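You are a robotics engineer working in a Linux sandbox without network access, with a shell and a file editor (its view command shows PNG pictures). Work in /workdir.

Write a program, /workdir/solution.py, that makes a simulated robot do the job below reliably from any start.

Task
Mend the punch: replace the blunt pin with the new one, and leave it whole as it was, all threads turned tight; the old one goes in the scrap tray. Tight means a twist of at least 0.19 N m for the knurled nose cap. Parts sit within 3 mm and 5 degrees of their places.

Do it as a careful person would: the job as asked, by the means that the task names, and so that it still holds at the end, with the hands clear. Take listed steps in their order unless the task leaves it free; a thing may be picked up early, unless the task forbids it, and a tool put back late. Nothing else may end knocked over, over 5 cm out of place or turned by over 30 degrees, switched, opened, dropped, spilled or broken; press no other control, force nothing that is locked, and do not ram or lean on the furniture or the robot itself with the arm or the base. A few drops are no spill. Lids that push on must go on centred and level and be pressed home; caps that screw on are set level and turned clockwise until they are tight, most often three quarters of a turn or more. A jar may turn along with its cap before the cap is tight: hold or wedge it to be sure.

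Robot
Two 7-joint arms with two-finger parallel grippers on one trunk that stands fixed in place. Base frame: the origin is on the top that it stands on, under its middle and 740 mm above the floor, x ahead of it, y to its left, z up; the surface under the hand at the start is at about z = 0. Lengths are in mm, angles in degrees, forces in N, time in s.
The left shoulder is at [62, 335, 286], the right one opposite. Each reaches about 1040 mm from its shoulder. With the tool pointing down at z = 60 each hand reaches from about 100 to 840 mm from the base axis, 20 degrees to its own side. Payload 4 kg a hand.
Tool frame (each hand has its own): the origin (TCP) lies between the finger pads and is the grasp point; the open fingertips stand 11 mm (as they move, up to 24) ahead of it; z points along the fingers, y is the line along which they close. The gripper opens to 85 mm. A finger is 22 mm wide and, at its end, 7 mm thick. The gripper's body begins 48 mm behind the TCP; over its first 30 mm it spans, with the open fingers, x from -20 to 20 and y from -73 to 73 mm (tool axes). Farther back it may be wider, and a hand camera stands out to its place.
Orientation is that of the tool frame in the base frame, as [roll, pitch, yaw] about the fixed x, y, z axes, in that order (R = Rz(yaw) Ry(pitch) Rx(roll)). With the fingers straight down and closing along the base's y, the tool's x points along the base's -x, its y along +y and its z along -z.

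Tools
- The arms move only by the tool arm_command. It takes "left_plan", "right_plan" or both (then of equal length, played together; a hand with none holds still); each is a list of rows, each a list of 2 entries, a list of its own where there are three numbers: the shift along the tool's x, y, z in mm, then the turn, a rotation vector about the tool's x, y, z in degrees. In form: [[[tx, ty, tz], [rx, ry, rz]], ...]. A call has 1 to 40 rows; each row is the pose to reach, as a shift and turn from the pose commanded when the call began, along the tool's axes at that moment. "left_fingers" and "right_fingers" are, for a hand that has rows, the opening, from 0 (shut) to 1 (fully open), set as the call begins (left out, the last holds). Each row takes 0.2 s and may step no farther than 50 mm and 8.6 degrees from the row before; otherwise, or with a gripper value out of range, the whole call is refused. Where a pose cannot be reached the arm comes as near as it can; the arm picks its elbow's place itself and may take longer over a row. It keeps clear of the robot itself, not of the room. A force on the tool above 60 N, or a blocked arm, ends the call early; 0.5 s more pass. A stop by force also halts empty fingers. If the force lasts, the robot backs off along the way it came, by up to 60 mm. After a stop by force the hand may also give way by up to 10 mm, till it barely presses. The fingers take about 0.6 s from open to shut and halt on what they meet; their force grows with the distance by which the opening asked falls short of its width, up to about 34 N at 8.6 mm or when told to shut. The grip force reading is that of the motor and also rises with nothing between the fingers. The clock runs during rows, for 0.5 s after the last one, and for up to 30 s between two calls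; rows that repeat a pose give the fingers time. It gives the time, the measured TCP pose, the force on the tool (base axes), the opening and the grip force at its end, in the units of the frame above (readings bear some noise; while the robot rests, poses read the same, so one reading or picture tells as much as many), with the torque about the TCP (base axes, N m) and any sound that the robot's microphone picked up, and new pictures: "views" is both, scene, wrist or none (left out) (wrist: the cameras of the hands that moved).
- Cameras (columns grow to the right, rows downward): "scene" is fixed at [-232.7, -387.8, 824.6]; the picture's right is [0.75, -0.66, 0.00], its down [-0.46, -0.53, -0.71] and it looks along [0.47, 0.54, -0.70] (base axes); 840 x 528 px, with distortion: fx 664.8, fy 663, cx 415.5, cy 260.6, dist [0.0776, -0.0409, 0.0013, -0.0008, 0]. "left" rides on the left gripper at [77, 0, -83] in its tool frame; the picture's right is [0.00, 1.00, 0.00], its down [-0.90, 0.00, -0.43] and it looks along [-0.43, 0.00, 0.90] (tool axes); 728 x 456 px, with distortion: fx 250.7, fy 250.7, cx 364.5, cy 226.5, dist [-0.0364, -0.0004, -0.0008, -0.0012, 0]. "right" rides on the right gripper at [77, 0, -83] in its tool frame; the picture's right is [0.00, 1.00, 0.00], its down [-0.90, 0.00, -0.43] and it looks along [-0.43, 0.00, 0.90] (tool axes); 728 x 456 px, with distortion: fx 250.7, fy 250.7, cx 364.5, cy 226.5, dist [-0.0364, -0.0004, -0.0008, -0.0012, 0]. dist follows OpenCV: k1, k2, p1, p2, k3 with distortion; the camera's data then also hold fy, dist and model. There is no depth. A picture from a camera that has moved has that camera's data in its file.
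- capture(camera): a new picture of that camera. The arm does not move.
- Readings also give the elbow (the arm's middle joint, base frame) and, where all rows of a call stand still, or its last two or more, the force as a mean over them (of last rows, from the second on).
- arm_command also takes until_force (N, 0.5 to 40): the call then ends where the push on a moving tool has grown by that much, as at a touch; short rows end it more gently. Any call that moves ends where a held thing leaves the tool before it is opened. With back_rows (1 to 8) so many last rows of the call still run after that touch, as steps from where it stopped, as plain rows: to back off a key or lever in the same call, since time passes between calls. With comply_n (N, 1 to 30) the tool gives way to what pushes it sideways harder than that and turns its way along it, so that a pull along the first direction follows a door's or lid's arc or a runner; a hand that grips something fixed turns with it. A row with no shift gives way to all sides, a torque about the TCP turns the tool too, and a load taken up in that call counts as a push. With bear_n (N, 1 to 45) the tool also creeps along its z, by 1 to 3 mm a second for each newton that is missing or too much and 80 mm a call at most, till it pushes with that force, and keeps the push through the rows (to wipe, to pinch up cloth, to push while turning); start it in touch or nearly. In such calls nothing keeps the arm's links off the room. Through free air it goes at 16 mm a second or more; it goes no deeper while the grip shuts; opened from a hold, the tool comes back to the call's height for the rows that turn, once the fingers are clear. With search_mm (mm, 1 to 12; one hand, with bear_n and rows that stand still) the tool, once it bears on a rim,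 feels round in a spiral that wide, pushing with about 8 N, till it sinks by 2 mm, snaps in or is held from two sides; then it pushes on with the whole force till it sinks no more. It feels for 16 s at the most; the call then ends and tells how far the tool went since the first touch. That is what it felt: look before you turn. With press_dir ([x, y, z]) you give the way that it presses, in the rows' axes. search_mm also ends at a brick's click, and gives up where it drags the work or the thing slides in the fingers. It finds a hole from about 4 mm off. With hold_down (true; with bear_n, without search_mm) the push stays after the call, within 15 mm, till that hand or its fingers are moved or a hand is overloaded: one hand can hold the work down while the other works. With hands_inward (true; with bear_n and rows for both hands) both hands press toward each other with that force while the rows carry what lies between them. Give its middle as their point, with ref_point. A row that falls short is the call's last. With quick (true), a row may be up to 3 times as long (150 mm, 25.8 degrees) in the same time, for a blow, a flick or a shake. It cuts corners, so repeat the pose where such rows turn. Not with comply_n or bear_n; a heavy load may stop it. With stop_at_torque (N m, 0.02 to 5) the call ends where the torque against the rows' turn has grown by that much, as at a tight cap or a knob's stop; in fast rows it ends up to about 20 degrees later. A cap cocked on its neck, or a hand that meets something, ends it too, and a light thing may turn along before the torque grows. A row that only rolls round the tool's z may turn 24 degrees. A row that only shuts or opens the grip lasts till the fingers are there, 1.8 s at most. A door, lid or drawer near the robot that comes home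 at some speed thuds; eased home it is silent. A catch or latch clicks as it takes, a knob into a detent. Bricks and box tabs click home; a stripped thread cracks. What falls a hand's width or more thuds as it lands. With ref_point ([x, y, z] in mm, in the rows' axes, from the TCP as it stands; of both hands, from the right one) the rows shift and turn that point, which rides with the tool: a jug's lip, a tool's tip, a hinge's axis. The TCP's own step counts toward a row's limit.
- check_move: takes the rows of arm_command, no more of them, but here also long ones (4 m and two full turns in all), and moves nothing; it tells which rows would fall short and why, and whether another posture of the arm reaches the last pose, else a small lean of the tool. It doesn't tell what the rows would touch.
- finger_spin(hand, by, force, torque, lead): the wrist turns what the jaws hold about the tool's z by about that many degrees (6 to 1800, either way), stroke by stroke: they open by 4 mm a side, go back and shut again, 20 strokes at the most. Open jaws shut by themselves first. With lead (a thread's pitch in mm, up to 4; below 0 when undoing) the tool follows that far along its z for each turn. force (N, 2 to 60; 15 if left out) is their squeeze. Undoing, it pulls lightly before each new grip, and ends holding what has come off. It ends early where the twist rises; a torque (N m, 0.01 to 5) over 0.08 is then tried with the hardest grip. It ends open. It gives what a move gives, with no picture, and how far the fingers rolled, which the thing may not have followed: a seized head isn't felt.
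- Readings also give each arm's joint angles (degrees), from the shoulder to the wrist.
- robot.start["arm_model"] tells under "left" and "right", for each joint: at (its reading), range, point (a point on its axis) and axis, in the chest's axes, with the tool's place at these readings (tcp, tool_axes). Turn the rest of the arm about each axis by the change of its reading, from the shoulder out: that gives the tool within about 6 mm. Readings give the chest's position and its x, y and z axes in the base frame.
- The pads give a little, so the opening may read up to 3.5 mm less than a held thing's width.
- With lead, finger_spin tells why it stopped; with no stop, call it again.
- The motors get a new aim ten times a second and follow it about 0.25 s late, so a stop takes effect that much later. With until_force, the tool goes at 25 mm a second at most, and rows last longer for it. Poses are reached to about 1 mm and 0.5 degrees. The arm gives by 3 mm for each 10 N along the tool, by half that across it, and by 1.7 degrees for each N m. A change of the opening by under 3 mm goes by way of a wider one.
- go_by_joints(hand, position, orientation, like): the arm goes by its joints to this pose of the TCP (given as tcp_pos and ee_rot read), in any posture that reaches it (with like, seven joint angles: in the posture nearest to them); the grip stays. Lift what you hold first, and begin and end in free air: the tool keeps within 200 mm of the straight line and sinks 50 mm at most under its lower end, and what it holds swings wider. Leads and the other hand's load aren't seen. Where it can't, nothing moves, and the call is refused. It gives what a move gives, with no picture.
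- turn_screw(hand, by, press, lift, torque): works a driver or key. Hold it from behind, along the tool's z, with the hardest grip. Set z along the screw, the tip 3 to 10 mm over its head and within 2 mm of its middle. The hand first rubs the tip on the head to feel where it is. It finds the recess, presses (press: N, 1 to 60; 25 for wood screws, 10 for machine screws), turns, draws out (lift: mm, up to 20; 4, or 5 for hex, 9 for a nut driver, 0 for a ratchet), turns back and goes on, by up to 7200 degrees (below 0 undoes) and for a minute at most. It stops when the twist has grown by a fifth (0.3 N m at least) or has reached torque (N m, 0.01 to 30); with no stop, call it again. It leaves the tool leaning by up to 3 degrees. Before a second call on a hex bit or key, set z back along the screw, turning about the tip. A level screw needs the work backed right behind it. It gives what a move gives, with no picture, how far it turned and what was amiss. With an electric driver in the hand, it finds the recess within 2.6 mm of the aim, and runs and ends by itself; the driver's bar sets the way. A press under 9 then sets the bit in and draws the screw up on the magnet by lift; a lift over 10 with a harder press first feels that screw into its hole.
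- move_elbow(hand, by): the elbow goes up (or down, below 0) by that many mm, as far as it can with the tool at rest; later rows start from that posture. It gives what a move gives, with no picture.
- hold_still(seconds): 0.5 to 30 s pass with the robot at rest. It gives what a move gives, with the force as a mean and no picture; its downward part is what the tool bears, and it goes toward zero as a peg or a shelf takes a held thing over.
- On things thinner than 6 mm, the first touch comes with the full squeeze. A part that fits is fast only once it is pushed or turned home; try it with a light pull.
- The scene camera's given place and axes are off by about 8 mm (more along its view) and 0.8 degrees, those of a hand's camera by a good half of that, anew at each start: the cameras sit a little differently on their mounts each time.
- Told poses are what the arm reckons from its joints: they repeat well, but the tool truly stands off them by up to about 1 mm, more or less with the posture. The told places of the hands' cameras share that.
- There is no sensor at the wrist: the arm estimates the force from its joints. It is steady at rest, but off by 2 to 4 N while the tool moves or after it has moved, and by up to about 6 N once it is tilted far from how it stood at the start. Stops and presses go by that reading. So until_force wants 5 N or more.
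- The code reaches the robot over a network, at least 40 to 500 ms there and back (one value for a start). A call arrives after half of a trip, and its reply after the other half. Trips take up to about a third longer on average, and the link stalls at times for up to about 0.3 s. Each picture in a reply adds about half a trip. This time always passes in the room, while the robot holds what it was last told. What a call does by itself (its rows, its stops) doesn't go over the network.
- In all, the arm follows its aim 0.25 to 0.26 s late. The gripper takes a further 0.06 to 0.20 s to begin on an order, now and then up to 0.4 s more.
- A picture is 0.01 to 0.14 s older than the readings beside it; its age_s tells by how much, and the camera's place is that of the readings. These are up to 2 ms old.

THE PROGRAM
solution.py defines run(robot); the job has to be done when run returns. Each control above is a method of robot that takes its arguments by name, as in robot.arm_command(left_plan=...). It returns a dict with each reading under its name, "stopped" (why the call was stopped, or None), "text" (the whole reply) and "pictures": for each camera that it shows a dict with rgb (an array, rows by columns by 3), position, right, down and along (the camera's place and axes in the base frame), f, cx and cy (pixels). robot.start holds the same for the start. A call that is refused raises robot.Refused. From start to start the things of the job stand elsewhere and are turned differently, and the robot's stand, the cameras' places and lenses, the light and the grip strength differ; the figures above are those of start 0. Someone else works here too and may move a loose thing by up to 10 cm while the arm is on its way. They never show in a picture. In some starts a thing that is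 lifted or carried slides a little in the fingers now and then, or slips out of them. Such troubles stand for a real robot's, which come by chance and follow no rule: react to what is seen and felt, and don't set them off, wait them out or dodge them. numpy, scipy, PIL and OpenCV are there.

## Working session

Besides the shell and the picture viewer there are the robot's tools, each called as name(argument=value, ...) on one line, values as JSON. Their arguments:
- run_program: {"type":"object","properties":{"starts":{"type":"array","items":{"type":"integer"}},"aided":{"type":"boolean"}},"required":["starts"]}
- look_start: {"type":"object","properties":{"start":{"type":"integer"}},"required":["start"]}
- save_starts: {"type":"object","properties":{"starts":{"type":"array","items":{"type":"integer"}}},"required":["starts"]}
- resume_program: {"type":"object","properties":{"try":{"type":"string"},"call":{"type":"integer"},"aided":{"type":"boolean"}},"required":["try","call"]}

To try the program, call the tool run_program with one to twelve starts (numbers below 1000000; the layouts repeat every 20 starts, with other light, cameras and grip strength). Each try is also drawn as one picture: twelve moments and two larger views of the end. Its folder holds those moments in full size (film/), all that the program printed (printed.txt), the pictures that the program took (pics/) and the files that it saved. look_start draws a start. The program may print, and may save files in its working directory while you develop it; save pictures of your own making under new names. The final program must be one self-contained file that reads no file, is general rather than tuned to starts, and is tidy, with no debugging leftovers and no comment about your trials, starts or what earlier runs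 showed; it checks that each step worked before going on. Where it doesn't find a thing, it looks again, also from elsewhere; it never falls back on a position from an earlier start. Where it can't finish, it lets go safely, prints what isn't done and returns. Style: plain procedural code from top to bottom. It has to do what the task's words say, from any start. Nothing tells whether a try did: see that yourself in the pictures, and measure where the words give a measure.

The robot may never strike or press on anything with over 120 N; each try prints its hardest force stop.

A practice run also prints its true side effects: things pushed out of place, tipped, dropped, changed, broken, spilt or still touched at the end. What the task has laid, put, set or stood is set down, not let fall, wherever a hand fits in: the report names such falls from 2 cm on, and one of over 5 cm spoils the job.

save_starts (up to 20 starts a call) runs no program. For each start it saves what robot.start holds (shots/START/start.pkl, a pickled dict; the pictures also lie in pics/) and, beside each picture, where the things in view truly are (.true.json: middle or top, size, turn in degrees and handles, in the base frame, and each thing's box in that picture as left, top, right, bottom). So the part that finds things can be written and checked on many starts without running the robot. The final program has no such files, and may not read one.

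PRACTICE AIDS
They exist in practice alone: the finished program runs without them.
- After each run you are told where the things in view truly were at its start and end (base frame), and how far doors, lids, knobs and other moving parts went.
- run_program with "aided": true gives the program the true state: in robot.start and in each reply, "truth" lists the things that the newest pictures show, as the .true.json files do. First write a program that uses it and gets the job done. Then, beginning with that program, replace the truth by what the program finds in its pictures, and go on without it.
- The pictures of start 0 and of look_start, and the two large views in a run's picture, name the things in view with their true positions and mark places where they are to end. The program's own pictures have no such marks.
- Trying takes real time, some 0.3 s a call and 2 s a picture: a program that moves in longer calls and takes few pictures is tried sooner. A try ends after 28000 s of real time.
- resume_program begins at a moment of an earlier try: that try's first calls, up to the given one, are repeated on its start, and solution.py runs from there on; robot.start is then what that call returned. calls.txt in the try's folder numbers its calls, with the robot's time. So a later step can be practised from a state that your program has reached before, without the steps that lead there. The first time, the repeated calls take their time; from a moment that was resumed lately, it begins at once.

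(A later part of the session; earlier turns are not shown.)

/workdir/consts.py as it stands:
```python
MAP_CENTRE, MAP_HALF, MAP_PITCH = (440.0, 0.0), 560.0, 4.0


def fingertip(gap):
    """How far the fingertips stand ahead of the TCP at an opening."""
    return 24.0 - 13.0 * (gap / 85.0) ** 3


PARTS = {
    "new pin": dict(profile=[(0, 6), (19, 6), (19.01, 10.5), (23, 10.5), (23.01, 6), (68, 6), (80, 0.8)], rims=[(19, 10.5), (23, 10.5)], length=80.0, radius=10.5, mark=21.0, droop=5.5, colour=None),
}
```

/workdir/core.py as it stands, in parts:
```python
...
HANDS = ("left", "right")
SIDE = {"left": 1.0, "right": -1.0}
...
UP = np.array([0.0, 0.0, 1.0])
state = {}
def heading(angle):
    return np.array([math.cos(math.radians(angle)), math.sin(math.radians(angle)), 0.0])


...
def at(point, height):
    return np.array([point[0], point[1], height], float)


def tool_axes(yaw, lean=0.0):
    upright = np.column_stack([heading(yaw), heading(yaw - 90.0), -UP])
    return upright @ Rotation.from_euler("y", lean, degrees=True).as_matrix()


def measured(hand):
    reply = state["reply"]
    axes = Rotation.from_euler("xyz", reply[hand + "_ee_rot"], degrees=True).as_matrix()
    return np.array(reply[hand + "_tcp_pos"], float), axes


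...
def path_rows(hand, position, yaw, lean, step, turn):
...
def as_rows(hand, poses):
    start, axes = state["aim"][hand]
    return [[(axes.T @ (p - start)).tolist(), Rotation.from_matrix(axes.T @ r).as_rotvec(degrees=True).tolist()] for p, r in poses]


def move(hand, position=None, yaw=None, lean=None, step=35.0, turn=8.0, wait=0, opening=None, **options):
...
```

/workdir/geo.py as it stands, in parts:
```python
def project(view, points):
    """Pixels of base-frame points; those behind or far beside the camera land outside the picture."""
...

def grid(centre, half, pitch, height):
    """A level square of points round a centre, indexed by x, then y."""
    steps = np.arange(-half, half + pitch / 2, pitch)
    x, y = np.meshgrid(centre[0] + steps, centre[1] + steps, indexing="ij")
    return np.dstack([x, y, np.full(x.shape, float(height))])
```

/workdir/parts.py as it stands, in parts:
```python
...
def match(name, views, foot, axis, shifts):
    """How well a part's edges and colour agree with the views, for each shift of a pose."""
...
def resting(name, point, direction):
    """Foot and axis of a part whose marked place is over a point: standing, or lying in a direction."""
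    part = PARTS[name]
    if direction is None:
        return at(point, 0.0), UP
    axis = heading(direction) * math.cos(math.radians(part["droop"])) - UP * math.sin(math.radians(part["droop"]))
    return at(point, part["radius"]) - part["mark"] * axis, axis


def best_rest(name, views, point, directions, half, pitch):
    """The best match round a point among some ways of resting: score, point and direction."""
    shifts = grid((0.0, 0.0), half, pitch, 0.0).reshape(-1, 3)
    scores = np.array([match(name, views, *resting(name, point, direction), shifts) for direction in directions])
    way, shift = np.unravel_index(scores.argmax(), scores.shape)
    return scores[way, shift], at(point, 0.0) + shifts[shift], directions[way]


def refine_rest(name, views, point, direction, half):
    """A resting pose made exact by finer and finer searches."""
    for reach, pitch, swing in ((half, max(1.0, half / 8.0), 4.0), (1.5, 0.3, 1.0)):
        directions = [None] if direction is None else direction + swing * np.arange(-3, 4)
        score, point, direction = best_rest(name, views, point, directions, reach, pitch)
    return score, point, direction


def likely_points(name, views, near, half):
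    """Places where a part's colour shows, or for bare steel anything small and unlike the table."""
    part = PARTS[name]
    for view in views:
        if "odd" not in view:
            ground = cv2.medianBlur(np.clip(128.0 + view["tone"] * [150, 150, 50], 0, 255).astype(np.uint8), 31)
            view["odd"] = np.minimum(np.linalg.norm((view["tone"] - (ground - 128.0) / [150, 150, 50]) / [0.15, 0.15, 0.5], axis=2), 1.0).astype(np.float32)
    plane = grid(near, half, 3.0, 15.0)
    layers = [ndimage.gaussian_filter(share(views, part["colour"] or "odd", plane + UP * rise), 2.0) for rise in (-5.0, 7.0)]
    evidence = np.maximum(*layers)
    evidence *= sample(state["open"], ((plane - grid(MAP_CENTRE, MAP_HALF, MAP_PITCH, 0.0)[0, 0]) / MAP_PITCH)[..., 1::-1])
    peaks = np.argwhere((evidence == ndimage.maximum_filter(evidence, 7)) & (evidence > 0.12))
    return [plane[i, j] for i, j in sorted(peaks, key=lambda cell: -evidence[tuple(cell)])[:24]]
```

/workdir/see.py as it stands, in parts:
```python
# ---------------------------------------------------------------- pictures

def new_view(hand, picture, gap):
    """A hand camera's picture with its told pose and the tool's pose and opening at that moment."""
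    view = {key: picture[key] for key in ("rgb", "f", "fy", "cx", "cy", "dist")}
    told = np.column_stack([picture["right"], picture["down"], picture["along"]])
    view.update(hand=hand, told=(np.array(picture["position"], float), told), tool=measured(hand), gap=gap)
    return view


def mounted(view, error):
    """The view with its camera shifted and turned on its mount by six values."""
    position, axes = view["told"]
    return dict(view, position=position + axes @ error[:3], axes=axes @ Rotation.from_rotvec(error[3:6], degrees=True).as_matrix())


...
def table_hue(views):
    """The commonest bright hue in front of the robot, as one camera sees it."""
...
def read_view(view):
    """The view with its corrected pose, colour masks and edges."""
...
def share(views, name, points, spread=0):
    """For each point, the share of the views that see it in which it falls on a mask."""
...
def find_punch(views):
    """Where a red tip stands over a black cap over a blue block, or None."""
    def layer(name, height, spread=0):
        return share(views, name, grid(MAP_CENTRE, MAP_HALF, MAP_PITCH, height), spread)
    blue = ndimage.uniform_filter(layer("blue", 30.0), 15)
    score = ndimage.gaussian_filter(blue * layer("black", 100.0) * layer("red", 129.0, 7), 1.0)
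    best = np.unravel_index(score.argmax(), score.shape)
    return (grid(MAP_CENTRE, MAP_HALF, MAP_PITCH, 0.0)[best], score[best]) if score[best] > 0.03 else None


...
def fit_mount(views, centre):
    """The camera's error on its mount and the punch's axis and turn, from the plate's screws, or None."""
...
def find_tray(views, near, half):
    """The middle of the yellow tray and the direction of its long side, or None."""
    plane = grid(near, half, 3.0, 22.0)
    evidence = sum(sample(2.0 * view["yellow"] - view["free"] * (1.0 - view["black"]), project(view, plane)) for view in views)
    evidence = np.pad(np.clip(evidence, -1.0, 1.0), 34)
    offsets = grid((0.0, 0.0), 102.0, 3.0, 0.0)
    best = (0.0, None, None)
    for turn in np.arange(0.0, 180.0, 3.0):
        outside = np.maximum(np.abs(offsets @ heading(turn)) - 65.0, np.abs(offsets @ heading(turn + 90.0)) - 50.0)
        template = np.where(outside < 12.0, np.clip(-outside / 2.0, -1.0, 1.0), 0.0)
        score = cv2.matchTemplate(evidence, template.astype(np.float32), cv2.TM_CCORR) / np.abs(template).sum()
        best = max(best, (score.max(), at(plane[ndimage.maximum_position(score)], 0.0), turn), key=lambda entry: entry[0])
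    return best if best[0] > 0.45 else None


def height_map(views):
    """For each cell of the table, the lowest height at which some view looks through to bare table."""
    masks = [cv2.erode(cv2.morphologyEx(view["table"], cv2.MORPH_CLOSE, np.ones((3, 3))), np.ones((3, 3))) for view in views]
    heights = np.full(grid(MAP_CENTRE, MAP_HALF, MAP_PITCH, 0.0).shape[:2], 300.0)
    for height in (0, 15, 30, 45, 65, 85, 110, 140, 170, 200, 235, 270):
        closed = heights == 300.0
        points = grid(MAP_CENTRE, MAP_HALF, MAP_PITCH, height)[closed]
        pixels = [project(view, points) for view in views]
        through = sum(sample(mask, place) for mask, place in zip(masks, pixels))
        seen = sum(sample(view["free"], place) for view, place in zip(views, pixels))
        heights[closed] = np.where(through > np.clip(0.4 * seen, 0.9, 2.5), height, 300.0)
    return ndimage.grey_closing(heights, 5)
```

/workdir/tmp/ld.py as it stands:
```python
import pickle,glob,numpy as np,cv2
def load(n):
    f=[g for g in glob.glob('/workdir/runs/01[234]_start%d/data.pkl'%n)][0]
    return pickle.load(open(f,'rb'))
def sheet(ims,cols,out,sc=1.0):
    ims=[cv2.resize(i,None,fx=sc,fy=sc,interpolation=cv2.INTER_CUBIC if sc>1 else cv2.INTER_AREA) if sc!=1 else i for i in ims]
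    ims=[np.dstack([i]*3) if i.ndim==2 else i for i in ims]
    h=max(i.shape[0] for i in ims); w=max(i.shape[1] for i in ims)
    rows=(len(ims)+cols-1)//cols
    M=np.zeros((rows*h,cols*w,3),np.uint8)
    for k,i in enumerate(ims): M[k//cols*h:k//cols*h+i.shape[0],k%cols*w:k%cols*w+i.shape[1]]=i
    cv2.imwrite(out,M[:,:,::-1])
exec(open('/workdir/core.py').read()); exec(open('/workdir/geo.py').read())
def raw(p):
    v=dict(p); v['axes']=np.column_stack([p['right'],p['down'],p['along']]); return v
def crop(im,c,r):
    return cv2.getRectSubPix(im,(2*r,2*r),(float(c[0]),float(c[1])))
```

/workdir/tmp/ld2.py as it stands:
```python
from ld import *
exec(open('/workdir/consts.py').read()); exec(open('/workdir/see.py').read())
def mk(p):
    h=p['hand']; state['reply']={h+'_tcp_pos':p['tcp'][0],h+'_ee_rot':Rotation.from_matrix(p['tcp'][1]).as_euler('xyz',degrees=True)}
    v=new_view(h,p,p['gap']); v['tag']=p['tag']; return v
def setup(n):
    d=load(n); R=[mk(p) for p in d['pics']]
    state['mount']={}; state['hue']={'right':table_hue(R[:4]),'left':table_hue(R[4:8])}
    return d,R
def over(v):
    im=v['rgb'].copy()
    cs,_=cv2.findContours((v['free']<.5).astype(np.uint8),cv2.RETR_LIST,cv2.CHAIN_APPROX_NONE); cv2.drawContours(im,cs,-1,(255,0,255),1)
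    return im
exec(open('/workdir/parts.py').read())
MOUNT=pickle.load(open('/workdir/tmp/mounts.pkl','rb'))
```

View /workdir/tmp/m0.png

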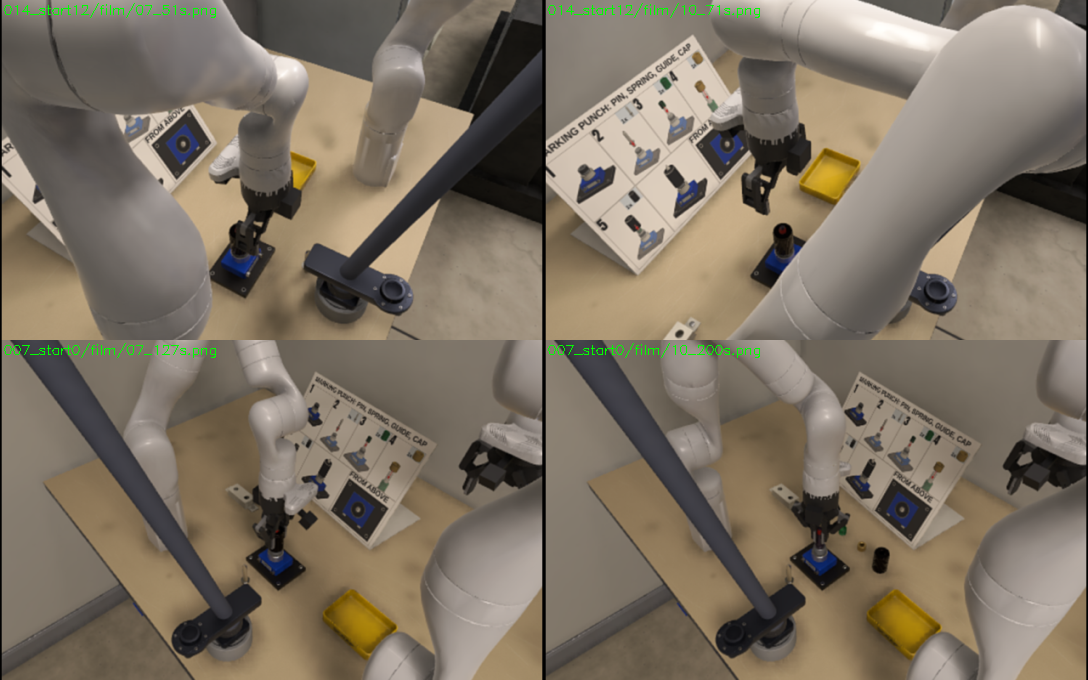

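```bash
cd /workdir && cat > tmp/a.py <<'EOF'
from ld2 import *
ims=[]
def line(im,v,P,col):
    px=project(v,np.array(P,float))*2+0.5; cv2.polylines(im,[np.round(px).astype(np.int32)],True,col,1,cv2.LINE_AA)
for n,k in((1,8),(1,10),(1,12),(12,9),(12,13),(12,6)):
    d,R=setup(n); v=mounted(R[k],MOUNT[n][0])
    im=cv2.resize((255*(v['rgb']/255.)**0.6).astype(np.uint8),None,fx=2,fy=2,interpolation=cv2.INTER_CUBIC)
    for z in(0,45): line(im,v,[48*heading(a)+UP*z for a in range(0,360,10)],(0,255,0))
    for z in(85,105): line(im,v,[(62,26,z),(62,-26,z),(-110,-26,z),(-110,26,z)],(255,0,0))
    line(im,v,[(0,0,105),(-100,0,400)],(255,255,0))
    c=project(v,np.array([0,0,70.]))*2
    c=np.clip(c,[250,200],[1456-250,912-200]).astype(int)
    ims.append(im[c[1]-200:c[1]+200,c[0]-250:c[0]+250])
sheet(ims,3,'tmp/m0.png',1.0)
EOF
python tmp/a.py
```

```text
(no output)
```

View /workdir/tmp/m0.png

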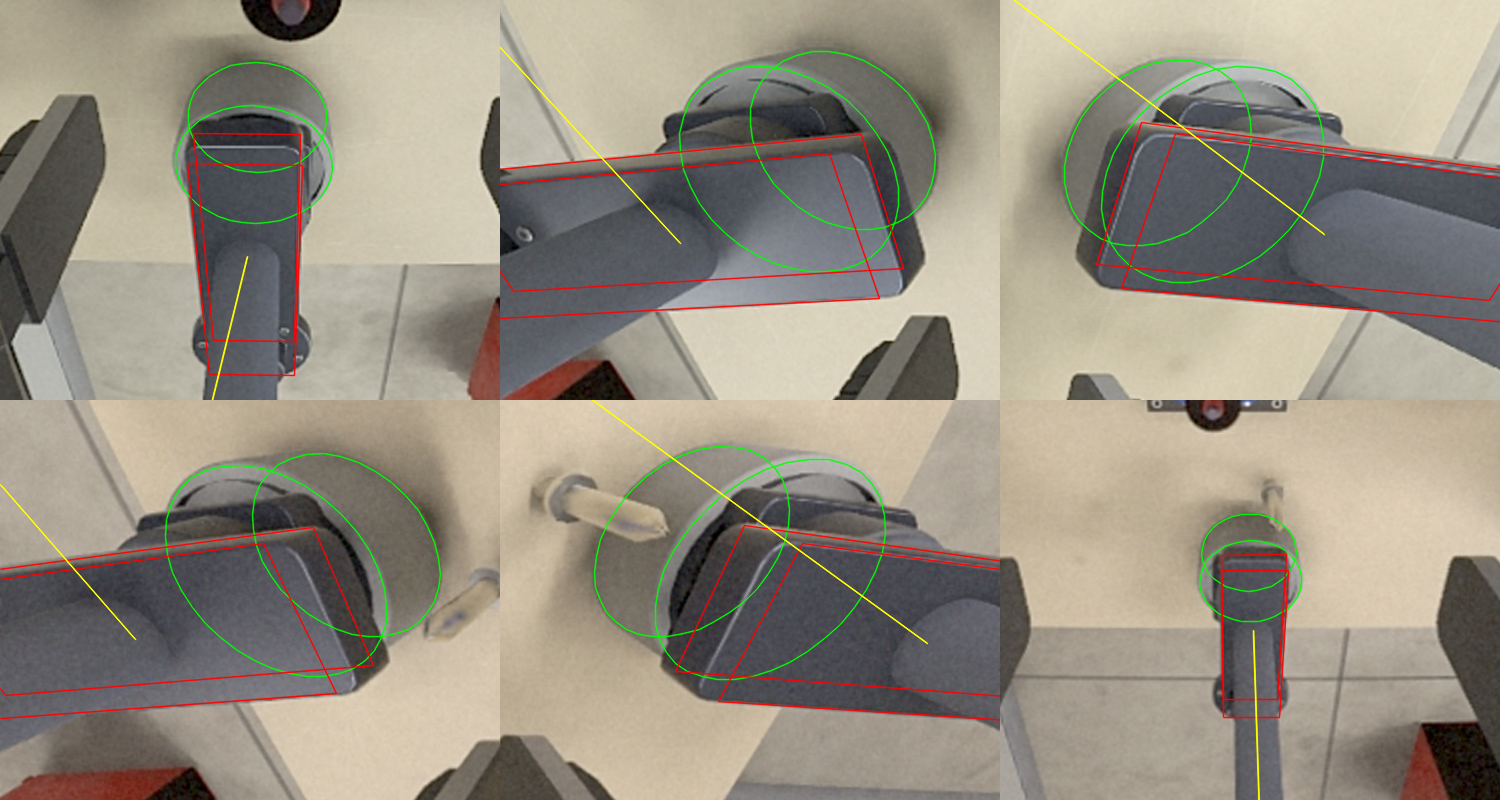

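```bash
cd /workdir && cut -c1-170 runs/013_start3/log.txt | tail -22; cat > tmp/e5.py <<'EOF'
def run(robot):
    state.update(robot=robot,reply=robot.start,pics=[])
    state['aim']={h:measured(h) for h in HANDS}
    for h in HANDS:
        move(h,at(measured(h)[0],max(350,measured(h)[0][2])))
    for h in (HANDS if measured('left')[0][1]+measured('right')[0][1]>0 else HANDS[::-1]):
        s=SIDE[h]
        r=state['reply']=robot.go_by_joints(hand=h,position=[480,s*260,350],orientation=[180,0,0],like=[10,20,0,85,0,75,-10*1])
        state['aim'][h]=measured(h)
    move('right',[450,-335,450],0,0); move('right',[520,-335,640],0,60)
    h='left'
    move(h,[220,-20,250],0)
    import time
    for p,yaw,lean in [((82,-20,54),0,0),((88,-20,54),0,-25),((88,-20,54),180,35),((30,0,60),0,0),((150,250,50),0,0),((300,0,50),90,0),((300,0,50),135,0),((300,0,50),0,90),((300,0,-40),0,0)]:
        a=state['aim'][h]
        poses=path_rows(h,at(p,250),yaw,lean,60,20); poses.append((np.array(p,float),tool_axes(yaw,lean)))
        t=time.time(); r=robot.check_move(left_plan=as_rows(h,poses))
        print(p,yaw,lean,len(poses),round(time.time()-t,2),{k:v for k,v in r.items() if k not in('pictures',) and not k.startswith(('left_','right_','chest'))})
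    for p in [(250,0,200),(250,1,200),(250,2,200),(250,2.5,200),(250,3,200),(250.5,3,200),(251,3,200),(251,3,150),(251,3,150),(251,3,200),(251,3,150)]:
        move(h,p,0)
    move(h,None,0,opening=34,wait=2); r=robot.hold_still(seconds=0.5); print(list(r.keys()))
EOF
cat core.py tmp/e5.py > solution.py
```

```text
2.0 r [ 497.9 -422.3  350. ] [-180.   -0.] e [-0.1  0.5  0.5] F [0.6, -0.5, -0.8] Tz -0.11 g 85.2 j [28, 27, 66, 78, -25, 91, -145] 
21.4 r [480. -20. 350.] [-0. -0.] e [-0.1 -0.8  1.2] F [0.0, -0.1, -1.1] Tz -0.06 g 85.2 j [34, 30, -4, 59, 2, 92, -38] 
24.6 r [240. -20. 350.] [-0. -0.] e [-0.2 -0.2 -1.3] F [-1.2, -0.7, -0.9] Tz -0.05 g 85.2 j [50, 7, -11, 92, 1, 82, -61] 
27.0 r [ 280. -260.  350.] [-0. -0.] e [-0.3 -1.3 -0.3] F [0.3, -0.4, -1.1] Tz 0.07 g 85.2 j [30, -12, 10, 109, 2, 83, -20] 
29.4 r [ 450. -335.  450.] [0. 0.] e [ 0.1 -0.1  0.8] F [0.6, -0.5, -0.6] Tz 0.08 g 85.2 j [17, 11, 24, 68, -4, 101, 6] 
31.9 r [ 520. -335.  640.] [ 0. 60.] e [-1.2  1.1  0.9] F [-0.3, 3.5, 0.3] Tz -0.56 g 85.2 j [23, -16, 15, 86, 13, 50, -9] 
34.5 l [480.  20. 350.] [-0. -0.] e [-0.1 -0.5 -0.6] F [-0.3, 1.6, -1.5] Tz -0.02 g 85.2 j [35, 30, -3, 59, 1, 92, -37] 
37.1 l [240.  20. 350.] [0. 0.] e [ 0.2  0.4 -1.4] F [-0.3, 1.9, -1.0] Tz 0.02 g 85.2 j [50, 7, -10, 92, 1, 82, -61] 
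39.7 l [280. 260. 350.] [ 0. -0.] e [ 0.4  0.6 -0.5] F [-0.4, 1.7, -1.4] Tz -0.07 g 85.2 j [31, -12, 11, 109, 2, 83, -21] 
42.9 l [253. -70. 350.] [-15.  -0.] e [-0.4 -0.1 -0.5] F [-0.6, 2.6, -1.1] Tz -0.04 g 85.2 j [54, 19, -15, 76, 5, 86, -53] 
44.6 l [253. -70. 200.] [-0.  0.] e [ 0.8 -0.3 -0.7] F [0.8, 1.4, -1.6] Tz 0.08 g 85.2 j [58, 25, -9, 96, 5, 59, -68] 
47.9 l [ 248.6 -119.8  180. ] [85.  0.] e [ 0.4 -0.6 -0.4] F [0.0, 2.1, -0.4] Tz -0.04 g 85.2 j [75, 31, 12, 89, -7, 60, -146] 
49.4 l [253.9 -60.  170. ] [85. -0.] e [ 1.1  0.1 -1.2] F [-1.3, -0.5, -0.9] Tz -0.08 g 85.2 j [72, 26, 12, 101, -6, 54, -142] 
52.6 l [193. -70. 175.] [0. 0.] e [ 0.2  0.2 -0.4] F [0.1, 2.1, -1.5] Tz -0.08 g 85.2 j [64, 24, -10, 103, 5, 54, -76] 
55.9 l [248.6 -20.2 180. ] [-85.   0.] e [ 0.8  0.1 -0.5] F [0.0, 0.7, -1.3] Tz -0.06 g 85.2 j [39, 24, -30, 106, 15, 54, 9] 
57.3 l [253.9 -80.  170. ] [-85.  -0.] e [ 1.  -0.1 -1.3] F [0.9, 3.5, 0.3] Tz 0.1 g 85.2 j [46, 31, -28, 96, 17, 57, 5] 
58.6 l [253. -70. 200.] [-90.  -0.] e [ 1.2  0.  -0.1] F [0.7, 2.4, -0.2] Tz -0.18 g 85.2 j [43, 28, -31, 95, 16, 61, 11] 
60.3 l [ 278. -233.  200.] [-90.  -0.] e [ 0.7 -0.3 -1.1] F [-0.1, 1.9, -1.6] Tz -0.03 g 85.2 j [58, 48, -27, 57, 20, 79, 10] 
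63.4 l [ 278. -310.  140.] [-90.  60.] e [ 1.1 -0.1 -0.8] F [2.6, -0.3, -0.3] Tz -0.27 g 85.2 j [37, 52, -33, 109, 24, -27, 16] 
67.5 l [ 278. -300.   55.] [-90.  60.] e [ 0.6  0.1 -0.5] F [1.0, 0.3, 0.6] Tz 0.12 g 85.2 j [39, 62, -29, 109, 25, -37, 22] 
69.6 l [ 278. -310.  200.] [-90.  60.] e [ 0.5  0.3 -0.5] F [-0.5, 0.3, 0.6] Tz -0.03 g 85.2 j [34, 45, -39, 108, 24, -19, 14] 
73.3 l [253. -70. 250.] [-0.  0.] e [-0.6 -0.5 -0.7] F [-0.3, 2.1, 0.3] Tz -0.02 g 85.2 j [98, 26, 50, 93, -21, 71, -44] 
```

run_program(starts=[12])

```text
start 12: the program ran to its end; ended at 40 s after 29 calls; force stops 0; side effects: none; picture: runs/015_start12/film.png
truly, at the start (base frame, mm): new pin middle [82.0, -20.0, 40.0], turned 161.0 degrees; knurled nose cap middle [203.0, 30.0, 94.0], turned -90.0 degrees; blunt pin middle [203.0, 30.0, 97.0], turned -90.0 degrees; scrap tray top [228.0, -210.0, 4.0], turned -90.0 degrees; marking punch leaflet middle [534.0, -21.0, 133.0], turned -92.0 degrees; scrap tray middle [228.0, -210.0, 14.0], turned -90.0 degrees
truly, at the end (base frame, mm): new pin middle [82.0, -20.0, 40.0], turned 161.0 degrees; knurled nose cap middle [203.0, 30.0, 94.0], turned -90.0 degrees; blunt pin middle [203.0, 30.0, 97.0], turned -90.0 degrees; scrap tray top [228.0, -210.0, 4.0], turned -90.0 degrees; scrap tray middle [228.0, -210.0, 14.0], turned -90.0 degrees; marking punch leaflet middle [534.0, -21.0, 133.0], turned -92.0 degrees
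text': 'every row is in reach', 'every row is in reach': ''}
(88, -20, 54) 0 -25 4 0.14 {'stopped': None, 'text': 'every row is in reach', 'every row is in reach': ''}
(88, -20, 54) 180 35 11 0.25 {'stopped': None, 'text': 'every row is in reach', 'every row is in reach': ''}
(30, 0, 60) 0 0 5 0.33 {'stopped': None, 'text': "left hand would fall short: row 5 (row 5: the arm would meet the robot's body; short by 122.0 mm and 0.0 degrees; no clear posture reaches the last pose from here)", 'left hand would fall short': "row 5 (row 5: the arm would meet the robot's body; short by 122.0 mm and 0.0 degrees; no clear posture reaches the last pose from here)"}
(150, 250, 50) 0 0 6 0.35 {'stopped': None, 'text': 'left hand would fall short: row 6 (row 6: joint 4 at its end (1 is at the shoulder); short by 135.0 mm and 0.0 degrees; no clear posture reaches the last pose from here; it does with the tool turned by [30.0, 0.0, 0.0] degrees about the base axes)', 'left hand would fall short': 'row 6 (row 6: joint 4 at its end (1 is at the shoulder); short by 135.0 mm and 0.0 degrees; no clear posture reaches the last pose from here; it does with the tool turned by [30.0, 0.0, 0.0] degrees about the base axes)'}
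(300, 0, 50) 90 0 6 0.15 {'stopped': None, 'text': 'every row is in reach', 'every row is in reach': ''}
(300, 0, 50) 135 0 13 0.22 {'stopped': None, 'text': 'every row is in reach', 'every row is in reach': ''}
(300, 0, 50) 0 90 6 0.43 {'stopped': None, 'text': "left hand would fall short: row 5, 6 (row 5: the arm would meet the robot's body; short by 19.0 mm and 20.0 degrees; no clear posture reaches the last pose from here; it does with the tool turned by [0.0, -15.0, 0.0] degrees about the base axes)", 'left hand would fall short': "row 5, 6 (row 5: the arm would meet the robot's body; short by 19.0 mm and 20.0 degrees; no clear posture reaches the last pose from here; it does with the tool turned by [0.0, -15.0, 0.0] degrees about the base axes)"}
(300, 0, -40) 0 0 3 0.14 {'stopped': None, 'text': 'every row is in reach', 'every row is in reach': ''}
['stopped', 'text', 'clock', 'left_tcp_pos', 'left_ee_rot', 'left_contact_force', 'left_mean force', 'left_wrist_torque', 'left_finger_gap', 'left_grip_force', 'left_joint angles', 'left_elbow', 'right_tcp_pos', 'right_ee_rot', 'right_contact_force', 'right_mean force', 'right_wrist_torque', 'right_finger_gap', 'right_grip_force', 'right_joint angles', 'right_elbow', 'chest position', 'chest axes', 'pictures']
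```

```bash
cd /workdir && head -1 runs/015_start12/printed.txt | cut -c1-300; cut -c1-150 runs/015_start12/log.txt | tail -13
```

```text
(82, -20, 54) 0 0 4 0.75 {'stopped': None, 'text': 'every row is in reach', 'every row is in reach': ''}
26.6 l [220. -20. 250.] [0. 0.] e [0.6 0.4 0.4] F [0.6, 0.4, 1.4] Tz -0.09 g 85.3 j [50, 15, -19, 101, 5, 65, -71] 
29.0 l [250.   0. 200.] [0. 0.] e [ 0.  -0.8  0.5] F [-0.1, 0.6, 0.5] Tz -0.08 g 85.3 j [46, 18, -18, 107, 6, 56, -67] 
29.8 l [250.   1. 200.] [0. 0.] e [-0.3 -0.9  0.5] F [0.9, -0.1, 0.5] Tz -0.17 g 85.3 j [46, 18, -18, 107, 6, 56, -67] 
30.6 l [250.   2. 200.] [0. 0.] e [-0.1 -0.4  0.5] F [0.2, 0.6, 0.3] Tz -0.22 g 85.3 j [46, 18, -18, 108, 6, 56, -66] 
31.3 l [250.    2.5 200. ] [0. 0.] e [-0.5 -0.2  0.4] F [-1.0, 0.2, -0.5] Tz -0.27 g 85.3 j [46, 18, -18, 108, 6, 56, -66] 
32.1 l [250.   3. 200.] [0. 0.] e [-0.5 -0.7  0.5] F [-0.7, 0.0, -0.4] Tz -0.28 g 85.3 j [46, 18, -18, 108, 6, 56, -66] 
32.9 l [250.5   3.  200. ] [0. 0.] e [ 0.1 -0.1  0.3] F [1.2, -1.0, 0.3] Tz -0.28 g 85.3 j [46, 18, -18, 108, 6, 56, -66] 
33.7 l [251.   3. 200.] [0. 0.] e [-0.5 -0.1  0.3] F [1.2, -1.2, 0.3] Tz -0.27 g 85.3 j [46, 18, -18, 108, 6, 56, -66] 
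34.6 l [251.   3. 150.] [ 0. -0.] e [-0.2 -0.1  0.2] F [0.4, 1.2, 2.8] Tz -0.08 g 85.3 j [47, 22, -16, 112, 8, 46, -68] 
35.4 l [251.   3. 150.] [0. 0.] e [-0.2 -0.2  0.6] F [0.1, 1.3, 3.0] Tz -0.09 g 85.3 j [47, 22, -16, 112, 8, 46, -68] 
36.5 l [251.   3. 200.] [0. 0.] e [-0.1 -0.7  0.6] F [0.6, 1.7, 0.5] Tz -0.16 g 85.3 j [46, 18, -17, 108, 6, 56, -66] 
37.5 l [251.   3. 150.] [ 0. -0.] e [-0.3 -0.7  1.1] F [-0.2, 0.1, 1.2] Tz 0.06 g 85.3 j [47, 22, -16, 112, 8, 47, -68] 
39.1 l [251.   3. 150.] [0. 0.] e [-0.5  0.   0.6] F [1.2, 1.2, 1.7] Tz -0.04 g 34.3 j [47, 22, -16, 112, 8, 46, -68] 
```

```bash
mkdir -p /workdir/src && cd /workdir/src && cat > 00_head.py <<'EOF'
"""Mend the marking punch: strip it, scrap the blunt pin, and build it up again round the new pin.

Lengths are in mm and angles in degrees, in the base frame unless said otherwise. A hand's
orientation is a yaw (the side that its camera is on) and a lean (the fingers tip toward that side).
"""
import functools
import math

import cv2
import numpy as np
from scipy import ndimage, optimize
from scipy.spatial.transform import Rotation

HANDS = ("left", "right")
SIDE = {"left": 1.0, "right": -1.0}
SHOULDER = {"left": np.array([62.0, 335.0, 286.0]), "right": np.array([62.0, -335.0, 286.0])}
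UP = np.array([0.0, 0.0, 1.0])
WRIST_LENGTH = 310.0

MAP_CENTRE, MAP_HALF, MAP_PITCH = (440.0, 0.0), 560.0, 4.0
MAP_LEVELS = (0, 15, 30, 45, 65, 85, 110, 140, 170, 200, 235, 270, 300)

THREAD_PITCH, THREAD_LENGTH, STROKE = 1.5, 6.0, 160.0
TIGHT_TWIST = 0.3

# Each part is a solid of revolution, measured along its axis from its foot.
#   profile, rims: (station, radius) of its outline and of its visible circles
#   mark, droop: the station that it rests on when it lies, and its slope then
#   grip, bite: the station that is gripped, and how far the fingertips pass it
#   width, opening: the finger gap on it and round it
#   seat: the height of its foot when it is set on the punch
PIN = dict(rims=[(19, 10.5), (23, 10.5)], radius=10.5, mark=21.0, droop=5.5, bite=16.0, width=12.0, opening=34.0, seat=57.0, colour=None)
PIN_TAIL = [(0, 6), (19, 6), (19.01, 10.5), (23, 10.5), (23.01, 6)]
PARTS = {
    "old pin": dict(PIN, profile=PIN_TAIL + [(74, 6), (79, 3.5)], length=79.0, grip=62.0),
    "new pin": dict(PIN, profile=PIN_TAIL + [(68, 6), (80, 0.8)], length=80.0, grip=48.0),
    "spring": dict(profile=[(0, 10.5), (22, 10.5)], rims=[(0, 10.5), (22, 10.5)], length=22.0, radius=10.5, mark=11.0, droop=0.0,
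                   grip=11.0, bite=7.0, width=21.0, opening=42.0, seat=80.0, colour="green"),
    "bush": dict(profile=[(0, 11), (16, 11)], rims=[(0, 11), (16, 11), (16, 7.5)], length=16.0, radius=11.0, mark=8.0, droop=0.0,
                 grip=8.0, bite=5.5, width=22.0, opening=42.0, seat=102.0, colour="bronze"),
    "cap": dict(profile=[(0, 18), (55, 18), (58, 16)], rims=[(0, 18), (58, 16)], length=58.0, radius=18.0, mark=29.0, droop=0.0,
                grip=35.0, bite=15.0, width=36.0, opening=54.0, seat=71.0, colour="black"),
}

state = {}


class Stuck(Exception):
    """A step can't be done."""


class Dropped(Exception):
    """The held part has left the fingers."""


# ---------------------------------------------------------------- geometry

def heading(angle):
    return np.array([math.cos(math.radians(angle)), math.sin(math.radians(angle)), 0.0])


def bearing(vector):
    return math.degrees(math.atan2(vector[1], vector[0]))


def wrap(angle):
    return (angle + 180.0) % 360.0 - 180.0


def at(point, height):
    return np.array([point[0], point[1], height], float)


def apart(first, second):
    """The level distance between two points."""
    return math.hypot(first[0] - second[0], first[1] - second[1])


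def grid(centre, half, pitch, height):
    """A level square of points round a centre, indexed by x, then y."""
    steps = np.arange(-half, half + pitch / 2, pitch)
    x, y = np.meshgrid(centre[0] + steps, centre[1] + steps, indexing="ij")
    return np.dstack([x, y, np.full(x.shape, float(height))])


def tool_axes(yaw, lean):
    sin, cos = math.sin(math.radians(lean)), math.cos(math.radians(lean))
    return np.column_stack([cos * heading(yaw) + sin * UP, heading(yaw - 90.0), sin * heading(yaw) - cos * UP])


def yaw_and_lean(axes):
    yaw = wrap(bearing(axes[:, 1]) + 90.0)
    return yaw, math.degrees(math.atan2(axes[:, 2] @ heading(yaw), -axes[2, 2]))


def fingertip(gap):
    """How far the fingertips stand ahead of the TCP at a finger gap."""
    return 24.0 - 13.0 * (gap / 85.0) ** 3


EOF
python - <<'EOF'
geo=open('../geo.py').read()
geo=geo[:geo.index('def grid')]
see=open('../see.py').read()
see=see.replace("# ---------------------------------------------------------------- pictures\n\n","# ---------------------------------------------------------------- pictures\n\n"+geo)
see=see.replace("(grid(MAP_CENTRE, MAP_HALF, MAP_PITCH, 0.0)[best], score[best]) if score[best] > 0.03","grid(MAP_CENTRE, MAP_HALF, MAP_PITCH, 0.0)[best] if score[best] > 0.15")
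see=see.replace("return best if best[0] > 0.45 else None","note('tray', best)  # dev\n    return best[1:] if best[0] > 0.45 else None")
see=see.replace("for height in (0, 15, 30, 45, 65, 85, 110, 140, 170, 200, 235, 270):","for height in MAP_LEVELS[:-1]:")
open('10_see.py','w').write(see+"\n\n")
p=open('../parts.py').read()
p=p[:p.index('def likely_points')]
p=p.replace("return at(point, 0.0), UP","return at(point, floor_height(point)), UP").replace('at(point, part["radius"])','at(point, floor_height(point) + part["radius"])')
open('20_parts.py','w').write(p)
EOF
cat >> 20_parts.py <<'EOF'
def oddness(view):
    """How much each pixel differs from the ground around it."""
    scale = np.array([150.0, 150.0, 50.0])
    ground = (cv2.medianBlur(np.clip(128.0 + view["tone"] * scale, 0, 255).astype(np.uint8), 31) - 128.0) / scale
    return np.minimum(np.linalg.norm((view["tone"] - ground) / [0.15, 0.15, 0.5], axis=2), 1.0).astype(np.float32)


def likely_points(name, views, near, half):
    """Free places where a part's colour shows, or for bare steel anything small and unlike the table."""
    colour = PARTS[name]["colour"]
    marked = [dict(view, sign=view[colour] if colour else oddness(view)) for view in views]
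    plane = grid(near, half, 3.0, 0.0)
    evidence = np.maximum(*[ndimage.gaussian_filter(share(marked, "sign", plane + UP * height), 2.0) for height in (10.0, 22.0)])
    cells = np.argwhere((evidence == ndimage.maximum_filter(evidence, 7)) & (evidence > 0.12))
    points = plane[tuple(cells.T)][np.argsort(-evidence[tuple(cells.T)])]
    free = (room_clearance(points + 90.0 * UP) > 8.0) & (solid_clearance(points + 20.0 * UP, name) > 4.0)
    return points[free][:40]


def find_part(name, views, near, half):
    """Foot and axis of a part that stands or lies within a square, or None."""
    part = PARTS[name]
    points = likely_points(name, views, near, half)
    fits = [refine_rest(name, views, point, None, 9.0) for point in points]
    if not any(fit[0] > 0.55 for fit in fits):
        for point in points[:16]:
            nearest = sorted(views, key=lambda view: apart(view["position"], point))[:3]
            rough = [best_rest(name, nearest, point - along * heading(direction), [direction], 7.5, 2.5)
                     for direction in np.arange(0.0, 360.0, 8.0) for along in np.arange(0.0, part["length"] / 1.5 - 10.0, 17.0)]
            fits.append(refine_rest(name, views, *max(rough, key=lambda fit: fit[0])[1:], 4.0))
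    score, point, direction = max(fits, key=lambda fit: fit[0], default=(0.0, None, None))
    note('find', name, len(points), sorted(fits, key=lambda fit: -fit[0])[:3])  # dev
    return resting(name, point, direction) if score > 0.42 else None


def confirm_part(name, views, half):
    """Make a loose part's pose exact from close views; False if it isn't about where it was."""
    foot, axis = state["poses"][name]
    direction = None if axis[2] > 0.5 else bearing(axis)
    score, point, direction = refine_rest(name, views, foot + PARTS[name]["mark"] * axis, direction, half)
    note('confirm', name, score, point, direction, 'shift', resting(name, point, direction)[0] - foot, truth_of(name))  # dev
    if score > 0.42:
        state["poses"][name] = resting(name, point, direction)
    return score > 0.42


EOF
cat > 30_room.py <<'EOF'
# ---------------------------------------------------------------- clearance

def within(point, place, half_length, half_width):
    """Whether a point lies over a rectangle that is given by its middle and turn."""
    offset = at(point, 0.0) - place[0]
    return abs(offset @ heading(place[1])) < half_length and abs(offset @ heading(place[1] + 90.0)) < half_width


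def floor_height(point):
    """The height of the punch's plate, the tray's floor or the table under a point."""
    return 12.0 if within(point, state["punch"], 60.0, 45.0) else 4.0 if within(point, state["tray"], 60.0, 45.0) else 0.0


def map_room(views):
    """Keep a field of distances to all that stands about and has no model of its own."""
    heights, cells = height_map(views), grid(MAP_CENTRE, MAP_HALF, MAP_PITCH, 0.0)
    modelled = cells[..., 0] < 125.0
    for (middle, turn), length, width in ((state["punch"], 95.0, 80.0), (state["tray"], 115.0, 85.0)):
        modelled |= (np.abs((cells - middle) @ heading(turn)) < length) & (np.abs((cells - middle) @ heading(turn + 90.0)) < width)
    for name, (foot, axis) in state["poses"].items():
        for station in np.arange(0.0, PARTS[name]["length"], 10.0):
            modelled |= np.linalg.norm((cells - foot - station * axis)[..., :2], axis=2) < 16.0
    heights[modelled] = 0.0
    blobs, count = ndimage.label(heights > 0)
    heights[np.bincount(blobs.ravel(), minlength=count + 1)[blobs] * MAP_PITCH ** 2 < 400.0] = 0.0
    beside = {level: cv2.distanceTransform((heights < level).astype(np.uint8), cv2.DIST_L2, 5) * MAP_PITCH for level in MAP_LEVELS[1:]}
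    state["room"] = np.dstack([np.min([np.maximum(distance, height - level) for level, distance in beside.items()], 0)
                               for height in np.arange(0.0, 400.0, MAP_PITCH).tolist()])
    state["bare"] = share(views, "table", cells)


def map_cells(points):
    """The map's indices for an array of points."""
    corner = at(MAP_CENTRE, MAP_HALF) - MAP_HALF
    return tuple(np.clip(np.round((points - corner) / MAP_PITCH).astype(int), 0, np.array(state["room"].shape) - 1).T)


def room_clearance(points):
    return state["room"][map_cells(points)]


def solid_clearance(points, skip=None):
    """For each point, about how far it is from the robot's stand, the punch, the tray and the parts."""
    punch, (tray, turn) = state["punch"], state["tray"]
    boxes = [(*punch, 60.0, 45.0, 0.0, 12.0), (*punch, 34.0, 30.0, 0.0, 42.0), (np.array([-20.0, 0.0, 0.0]), 0.0, 90.0, 27.0, 83.0, 108.0)]
    for sign in (-1.0, 1.0):
        boxes.append((tray + sign * 63.0 * heading(turn), turn, 2.5, 50.0, 0.0, 28.0))
        boxes.append((tray + sign * 48.0 * heading(turn + 90.0), turn, 65.0, 2.5, 0.0, 28.0))
    rods = [(punch[0], UP, 15.0, 76.0), (np.zeros(3), UP, 49.0, 83.0), (105.0 * UP, np.array([-0.26, 0.0, 0.966]), 25.0, 700.0)]
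    rods += [(at(SHOULDER[hand], 0.0), UP, 58.0, 340.0) for hand in HANDS]
    rods += [(foot, axis, PARTS[name]["radius"], PARTS[name]["length"]) for name, (foot, axis) in state["poses"].items() if name != skip]
    distances = []
    for middle, angle, length, width, low, high in boxes:
        offset = points - middle
        distances.append(np.max([np.abs(offset @ heading(angle)) - length, np.abs(offset @ heading(angle + 90.0)) - width, low - offset[:, 2], offset[:, 2] - high], 0))
    for foot, axis, radius, length in rods:
        along = (points - foot) @ axis
        distances.append(np.max([np.linalg.norm(points - foot - along[:, None] * axis, axis=1) - radius, -along, along - length], 0))
    return np.min(distances, 0)


@functools.lru_cache
def hand_points(gap):
    """Points all over the fingers, palm, camera and wrist, in the tool frame."""
    half, tip = gap / 2.0, fingertip(gap)
    blocks = [((-11, 11), (half, half + 8), (tip - 20, tip), 7), ((-11, 11), (half, half + 16), (tip - 40, tip - 20), 10),
              ((-19, 19), (half + 2, half + 28), (-48, tip - 38), 12), ((-20, 20), (0, 73), (-78, -48), 14),
              ((-38, 38), (0, 45), (-140, -78), 16), ((55, 106), (0, 24), (-115, -70), 16),
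              ((-42, 42), (0, 42), (-360, -140), 28), ((-82, -42), (0, 47), (-200, -140), 24)]
    points = []
    for *spans, pitch in blocks:
        block = np.stack(np.meshgrid(*[np.linspace(low, high, math.ceil((high - low) / pitch) + 1) for low, high in spans]), -1)
        block[1:-1, 1:-1, 1:-1] = np.nan
        points.append(block[~np.isnan(block[..., 0])])
    points = np.concatenate(points)
    return np.concatenate([points, points * [1.0, -1.0, 1.0]])


def held_points():
    """Points all over the held part, in the tool frame."""
    name, foot, axis = state["held"]
    across = np.array([0.0, 1.0, 0.0]), np.cross(axis, [0.0, 1.0, 0.0])
    profile = np.array(PARTS[name]["profile"], float).T
    stations = np.r_[profile[0], np.linspace(0.0, profile[0, -1], 6)]
    return np.array([foot + station * axis + np.interp(station, *profile) * (math.cos(angle) * across[0] + math.sin(angle) * across[1])
                     for station in stations for angle in np.arange(8) * math.pi / 4])


def clearance(poses, gap, skip=None, load=False):
    """The least room round the hand, and with load round what it holds, over some poses of the tool."""
    local = hand_points(round(gap))
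    if load and state["held"]:
        local = np.concatenate([local, held_points()])
    points = np.concatenate([position + local @ axes.T for position, axes in poses])
    behind = np.tile(local[:, 2] < -30.0, len(poses))
    return min(room_clearance(points).min(), solid_clearance(points, skip).min(), points[behind, 2].min())


def strain(hand, position, axes):
    """How near a pose is to the ends of the arm's reach and of its wrist's roll; infinite beyond them."""
    wrist = position - WRIST_LENGTH * axes[:, 2] - SHOULDER[hand]
    reach, roll = np.linalg.norm(wrist), abs(wrap(yaw_and_lean(axes)[0] - bearing(position - SHOULDER[hand])))
    if not 250.0 < reach < 715.0:
        return math.inf
    return max(0.0, 285.0 - reach) * 0.6 + max(0.0, reach - 600.0) * 0.3 + max(0.0, roll - 120.0) * 0.5


EOF
cat > 40_move.py <<'EOF'
# ---------------------------------------------------------------- moving

def measured(hand):
    reply = state["reply"]
    return np.array(reply[hand + "_tcp_pos"], float), Rotation.from_euler("xyz", reply[hand + "_ee_rot"], degrees=True).as_matrix()


def finger_gap():
    return state["reply"][state["hand"] + "_finger_gap"]


def aim():
    """The position, yaw and lean that the working hand was last sent to."""
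    position, axes = state["aim"][state["hand"]]
    return (position, *yaw_and_lean(axes))


def path(begin, position, yaw, lean, step, turn):
    """Tool poses along a line, with the wrist rolling the way that keeps it within its range."""
    hand, (start, yaw0, lean0) = state["hand"], begin
    swing = wrap(bearing(position - SHOULDER[hand]) - bearing(start - SHOULDER[hand]))
    roll = -state["reply"][hand + "_joint angles"][6]
    spin = min(wrap(yaw - yaw0) + np.array([0.0, -360.0, 360.0]), key=lambda angle: max(abs(roll + angle - swing), 168.0) + 0.01 * abs(angle))
    count = max(1, math.ceil(max(np.linalg.norm(position - start) / step, math.hypot(spin, lean - lean0) / turn)))
    return [(start + part * (position - start), tool_axes(yaw0 + part * spin, lean0 + part * (lean - lean0))) for part in np.arange(1, count + 1) / count]


def as_rows(poses):
    start, axes = state["aim"][state["hand"]]
    return [[(axes.T @ (position - start)).tolist(), Rotation.from_matrix(axes.T @ turned).as_rotvec(degrees=True).tolist()] for position, turned in poses]


def play(poses, **options):
    """Send the working hand through poses; False if it was stopped or fell short."""
    hand = state["hand"]
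    state["reply"] = state["robot"].arm_command(**{hand + "_plan": as_rows(poses)}, **options)
    note_move(hand, poses, options)  # dev
    arrived = not state["reply"]["stopped"] and "bear_n" not in options and np.linalg.norm(measured(hand)[0] - poses[-1][0]) < 6.0
    state["aim"][hand] = poses[-1] if arrived else measured(hand)
    if state["held"]:
        if not arrived:
            state["reply"] = state["robot"].hold_still(seconds=0.7)
        if finger_gap() < PARTS[state["held"][0]]["width"] - 6.0:
            raise Dropped()
    return arrived


def move(position=None, yaw=None, lean=None, step=35.0, turn=7.5, **options):
    """Move the working hand in a straight line; what is left out stays as it is."""
    goal = [old if new is None else new for old, new in zip(aim(), (position, yaw, lean))]
    poses = path(aim(), *goal, step, turn)
    size = 40 if yaw is None else 22
    return all(play(poses[first:first + size], **options) for first in range(0, len(poses), size))


def glide(position=None, yaw=None, lean=None):
    """Move through free air, and learn from the reading what the arm's aim really is."""
    if not move(position, yaw, lean) and not move(position, yaw, lean, until_force=15):
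        raise Stuck("the arm didn't get where it was sent")
    position, axes = state["aim"][state["hand"]]
    state["aim"][state["hand"]] = (position + measured(state["hand"])[0]) / 2.0, axes


def feel_to(position, force=7.0):
    """Move slowly to a position; False if the hand touched something on the way."""
    return move(position, step=4.0, until_force=force)


def set_fingers(gap):
    play([state["aim"][state["hand"]]] * 3, **{state["hand"] + "_fingers": gap / 85.0})


def roll(angle, pace=22.0, **options):
    """Turn the hand about its own axis, anticlockwise seen from above; False if it was stopped."""
    position, axes = state["aim"][state["hand"]]
    count = math.ceil(abs(angle) / pace)
    return play([(position, axes @ Rotation.from_euler("z", -angle * row / count, degrees=True).as_matrix()) for row in range(1, count + 1)], **options)


def route(position, yaw, lean):
    """Waypoints up, across and down to a pose, at the lowest height that is clear and in reach; or None."""
    hand, (start, yaw0, lean0) = state["hand"], aim()
    for height in (0.0, 130.0, 160.0, 190.0, 220.0, 260.0, 300.0, 350.0, 400.0, 450.0):
        top, over = (at(start, max(height, start[2])), yaw0, lean0), (at(position, max(height, position[2])), yaw, lean)
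        across = path(top, *over, 20.0, 15.0)
        if any(strain(hand, *pose) == math.inf for pose in across) or clearance(across, finger_gap(), load=True) < 14.0:
            continue
        poses = [(top[0], tool_axes(yaw0, lean0))] + path(top, *over, 60.0, 20.0)[:37] + [(position, tool_axes(yaw, lean))]
        verdict = state["robot"].check_move(**{hand + "_plan": as_rows(poses)})["text"]
        note('route', position, yaw, lean, height, verdict) if 'short' in verdict else None  # dev
        return None if "short" in verdict else [top, over, (position, yaw, lean)]
    return None


def travel(waypoints):
    for position, yaw, lean in waypoints:
        start, yaw0, lean0 = aim()
        if np.linalg.norm(position - start) > 2.0 or abs(wrap(yaw - yaw0)) + abs(lean - lean0) > 0.3:
            glide(position, yaw, lean)


def ranked(options, gap, skip=None, load=False):
    """The best few of (cost, hand, position, yaw, lean, way in), with strain and lack of room added to the cost."""
    costed = [(cost + strain(hand, position, tool_axes(yaw, lean)), hand, position, yaw, lean, way) for cost, hand, position, yaw, lean, way in options]
    best = []
    for cost, hand, position, yaw, lean, way in sorted(costed, key=lambda option: option[0]):
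        if cost == math.inf or len(best) == 10 and cost > best[-1][0]:
            break
        room = clearance([(position + part * way, tool_axes(yaw, lean)) for part in (0.0, 0.3, 0.6, 1.0)], gap, skip, load)
        if room > 1.5:
            best = sorted(best + [(cost + 120.0 / min(room, 20.0), hand, position, yaw, lean, way)], key=lambda option: option[0])[:10]
    return best


def approach(options, gap, skip=None, load=False):
    """Travel to the way in of the best option that can be reached; its position, yaw and lean, or None."""
    best = ranked(options, gap, skip, load)
    for hand in dict.fromkeys(option[1] for option in best):
        use_hand(hand)
        for cost, _, position, yaw, lean, way in (option for option in best if option[1] == hand):
            waypoints = route(position + way, yaw, lean)
            if waypoints:
                note('approach', hand, cost, position, yaw, lean)  # dev
                travel(waypoints)
                return position, yaw, lean
    return None


def turning_cost(hand, yaw):
    """The price of changing hands, or of turning the working one to a yaw."""
    return 0.03 * abs(wrap(yaw - aim()[1])) if hand == state["hand"] else 25.0


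def go_home():
    """Raise the working hand and take it to its own side, in the arm's usual posture."""
    hand = state["hand"]
    if aim()[0][2] < 345.0:
        glide(at(aim()[0], 350.0))
    state["reply"] = state["robot"].go_by_joints(hand=hand, position=[480.0, SIDE[hand] * 260.0, 350.0], orientation=[180.0, 0.0, 0.0],
                                                 like=[10.0, 20.0, 0.0, 85.0, 0.0, 75.0, -10.0])
    state["aim"][hand] = measured(hand)


def stow():
    """Lift the working hand from its home to where it is out of the other arm's way."""
    side = SIDE[state["hand"]]
    glide(np.array([450.0, side * 335.0, 450.0]), 0.0, 0.0)
    glide(np.array([520.0, side * 335.0, 640.0]), 0.0, 60.0)


def use_hand(hand):
    """Make a hand the working one, with the other stowed and its own camera calibrated."""
    if hand != state["hand"]:
        go_home()
        stow()
        state["hand"] = hand
        glide(np.array([450.0, SIDE[hand] * 335.0, 450.0]), 0.0, 0.0)
        go_home()
    if hand not in state["mount"]:
        calibrate()
    state["punch"] = state["punch by"].get(hand, state["punch"])


EOF
cat > 50_look.py <<'EOF'
# ---------------------------------------------------------------- looking

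def take_picture():
    hand = state["hand"]
    reply = state["robot"].capture(camera=hand)
    note_picture(hand, reply)  # dev
    return new_view(hand, reply["pictures"][hand], finger_gap())


def look():
    return read_view(take_picture())


def pictures_round(point, offsets):
    """Pictures of a point from up to three sides, with the TCP at some offsets toward the camera's side."""
    hand, pictures = state["hand"], []
    outward = bearing(point - SHOULDER[hand])
    for side in (100.0, 10.0, -80.0):
        for offset in offsets:
            options = [(0.3 * height + 0.4 * abs(swing), hand, at(point, height) + offset * heading(outward + side + swing), outward + side + swing, 0.0, 0.0 * UP)
                       for height in (178.0, 215.0, 270.0, 340.0) for swing in (0.0, -20.0, 20.0)]
            if approach(options, finger_gap()):
                pictures.append(take_picture())
    return pictures


def calibrate():
    """Find how the working hand's camera sits on its mount, and where this arm meets the punch's axis."""
    hand, pictures = state["hand"], []
    state["mount"][hand] = np.zeros(6)
    for offsets in ((-55.0, 5.0), (-80.0, -25.0)):
        pictures += pictures_round(state["punch"][0], offsets)
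        fit = fit_mount(pictures, state["punch"][0])
        note('calibrate', hand, len(pictures), fit, truth_of('cap'))  # dev
        if fit:
            state["mount"][hand], state["punch by"][hand] = fit[0], fit[1:]
            state["pictures"] += pictures
            return
    raise Stuck("the screws of the punch's plate don't show")


def sweep(places):
    """Pictures from high over the working hand's side of the table, at (x, y to that side, lean)."""
    pictures = []
    for x, y, lean in places:
        glide(np.array([x, SIDE[state["hand"]] * y, 350.0]), 0.0, lean)
        pictures.append(take_picture())
    return pictures


def survey():
    """Look over the table with both hands, and find the punch and the tray."""
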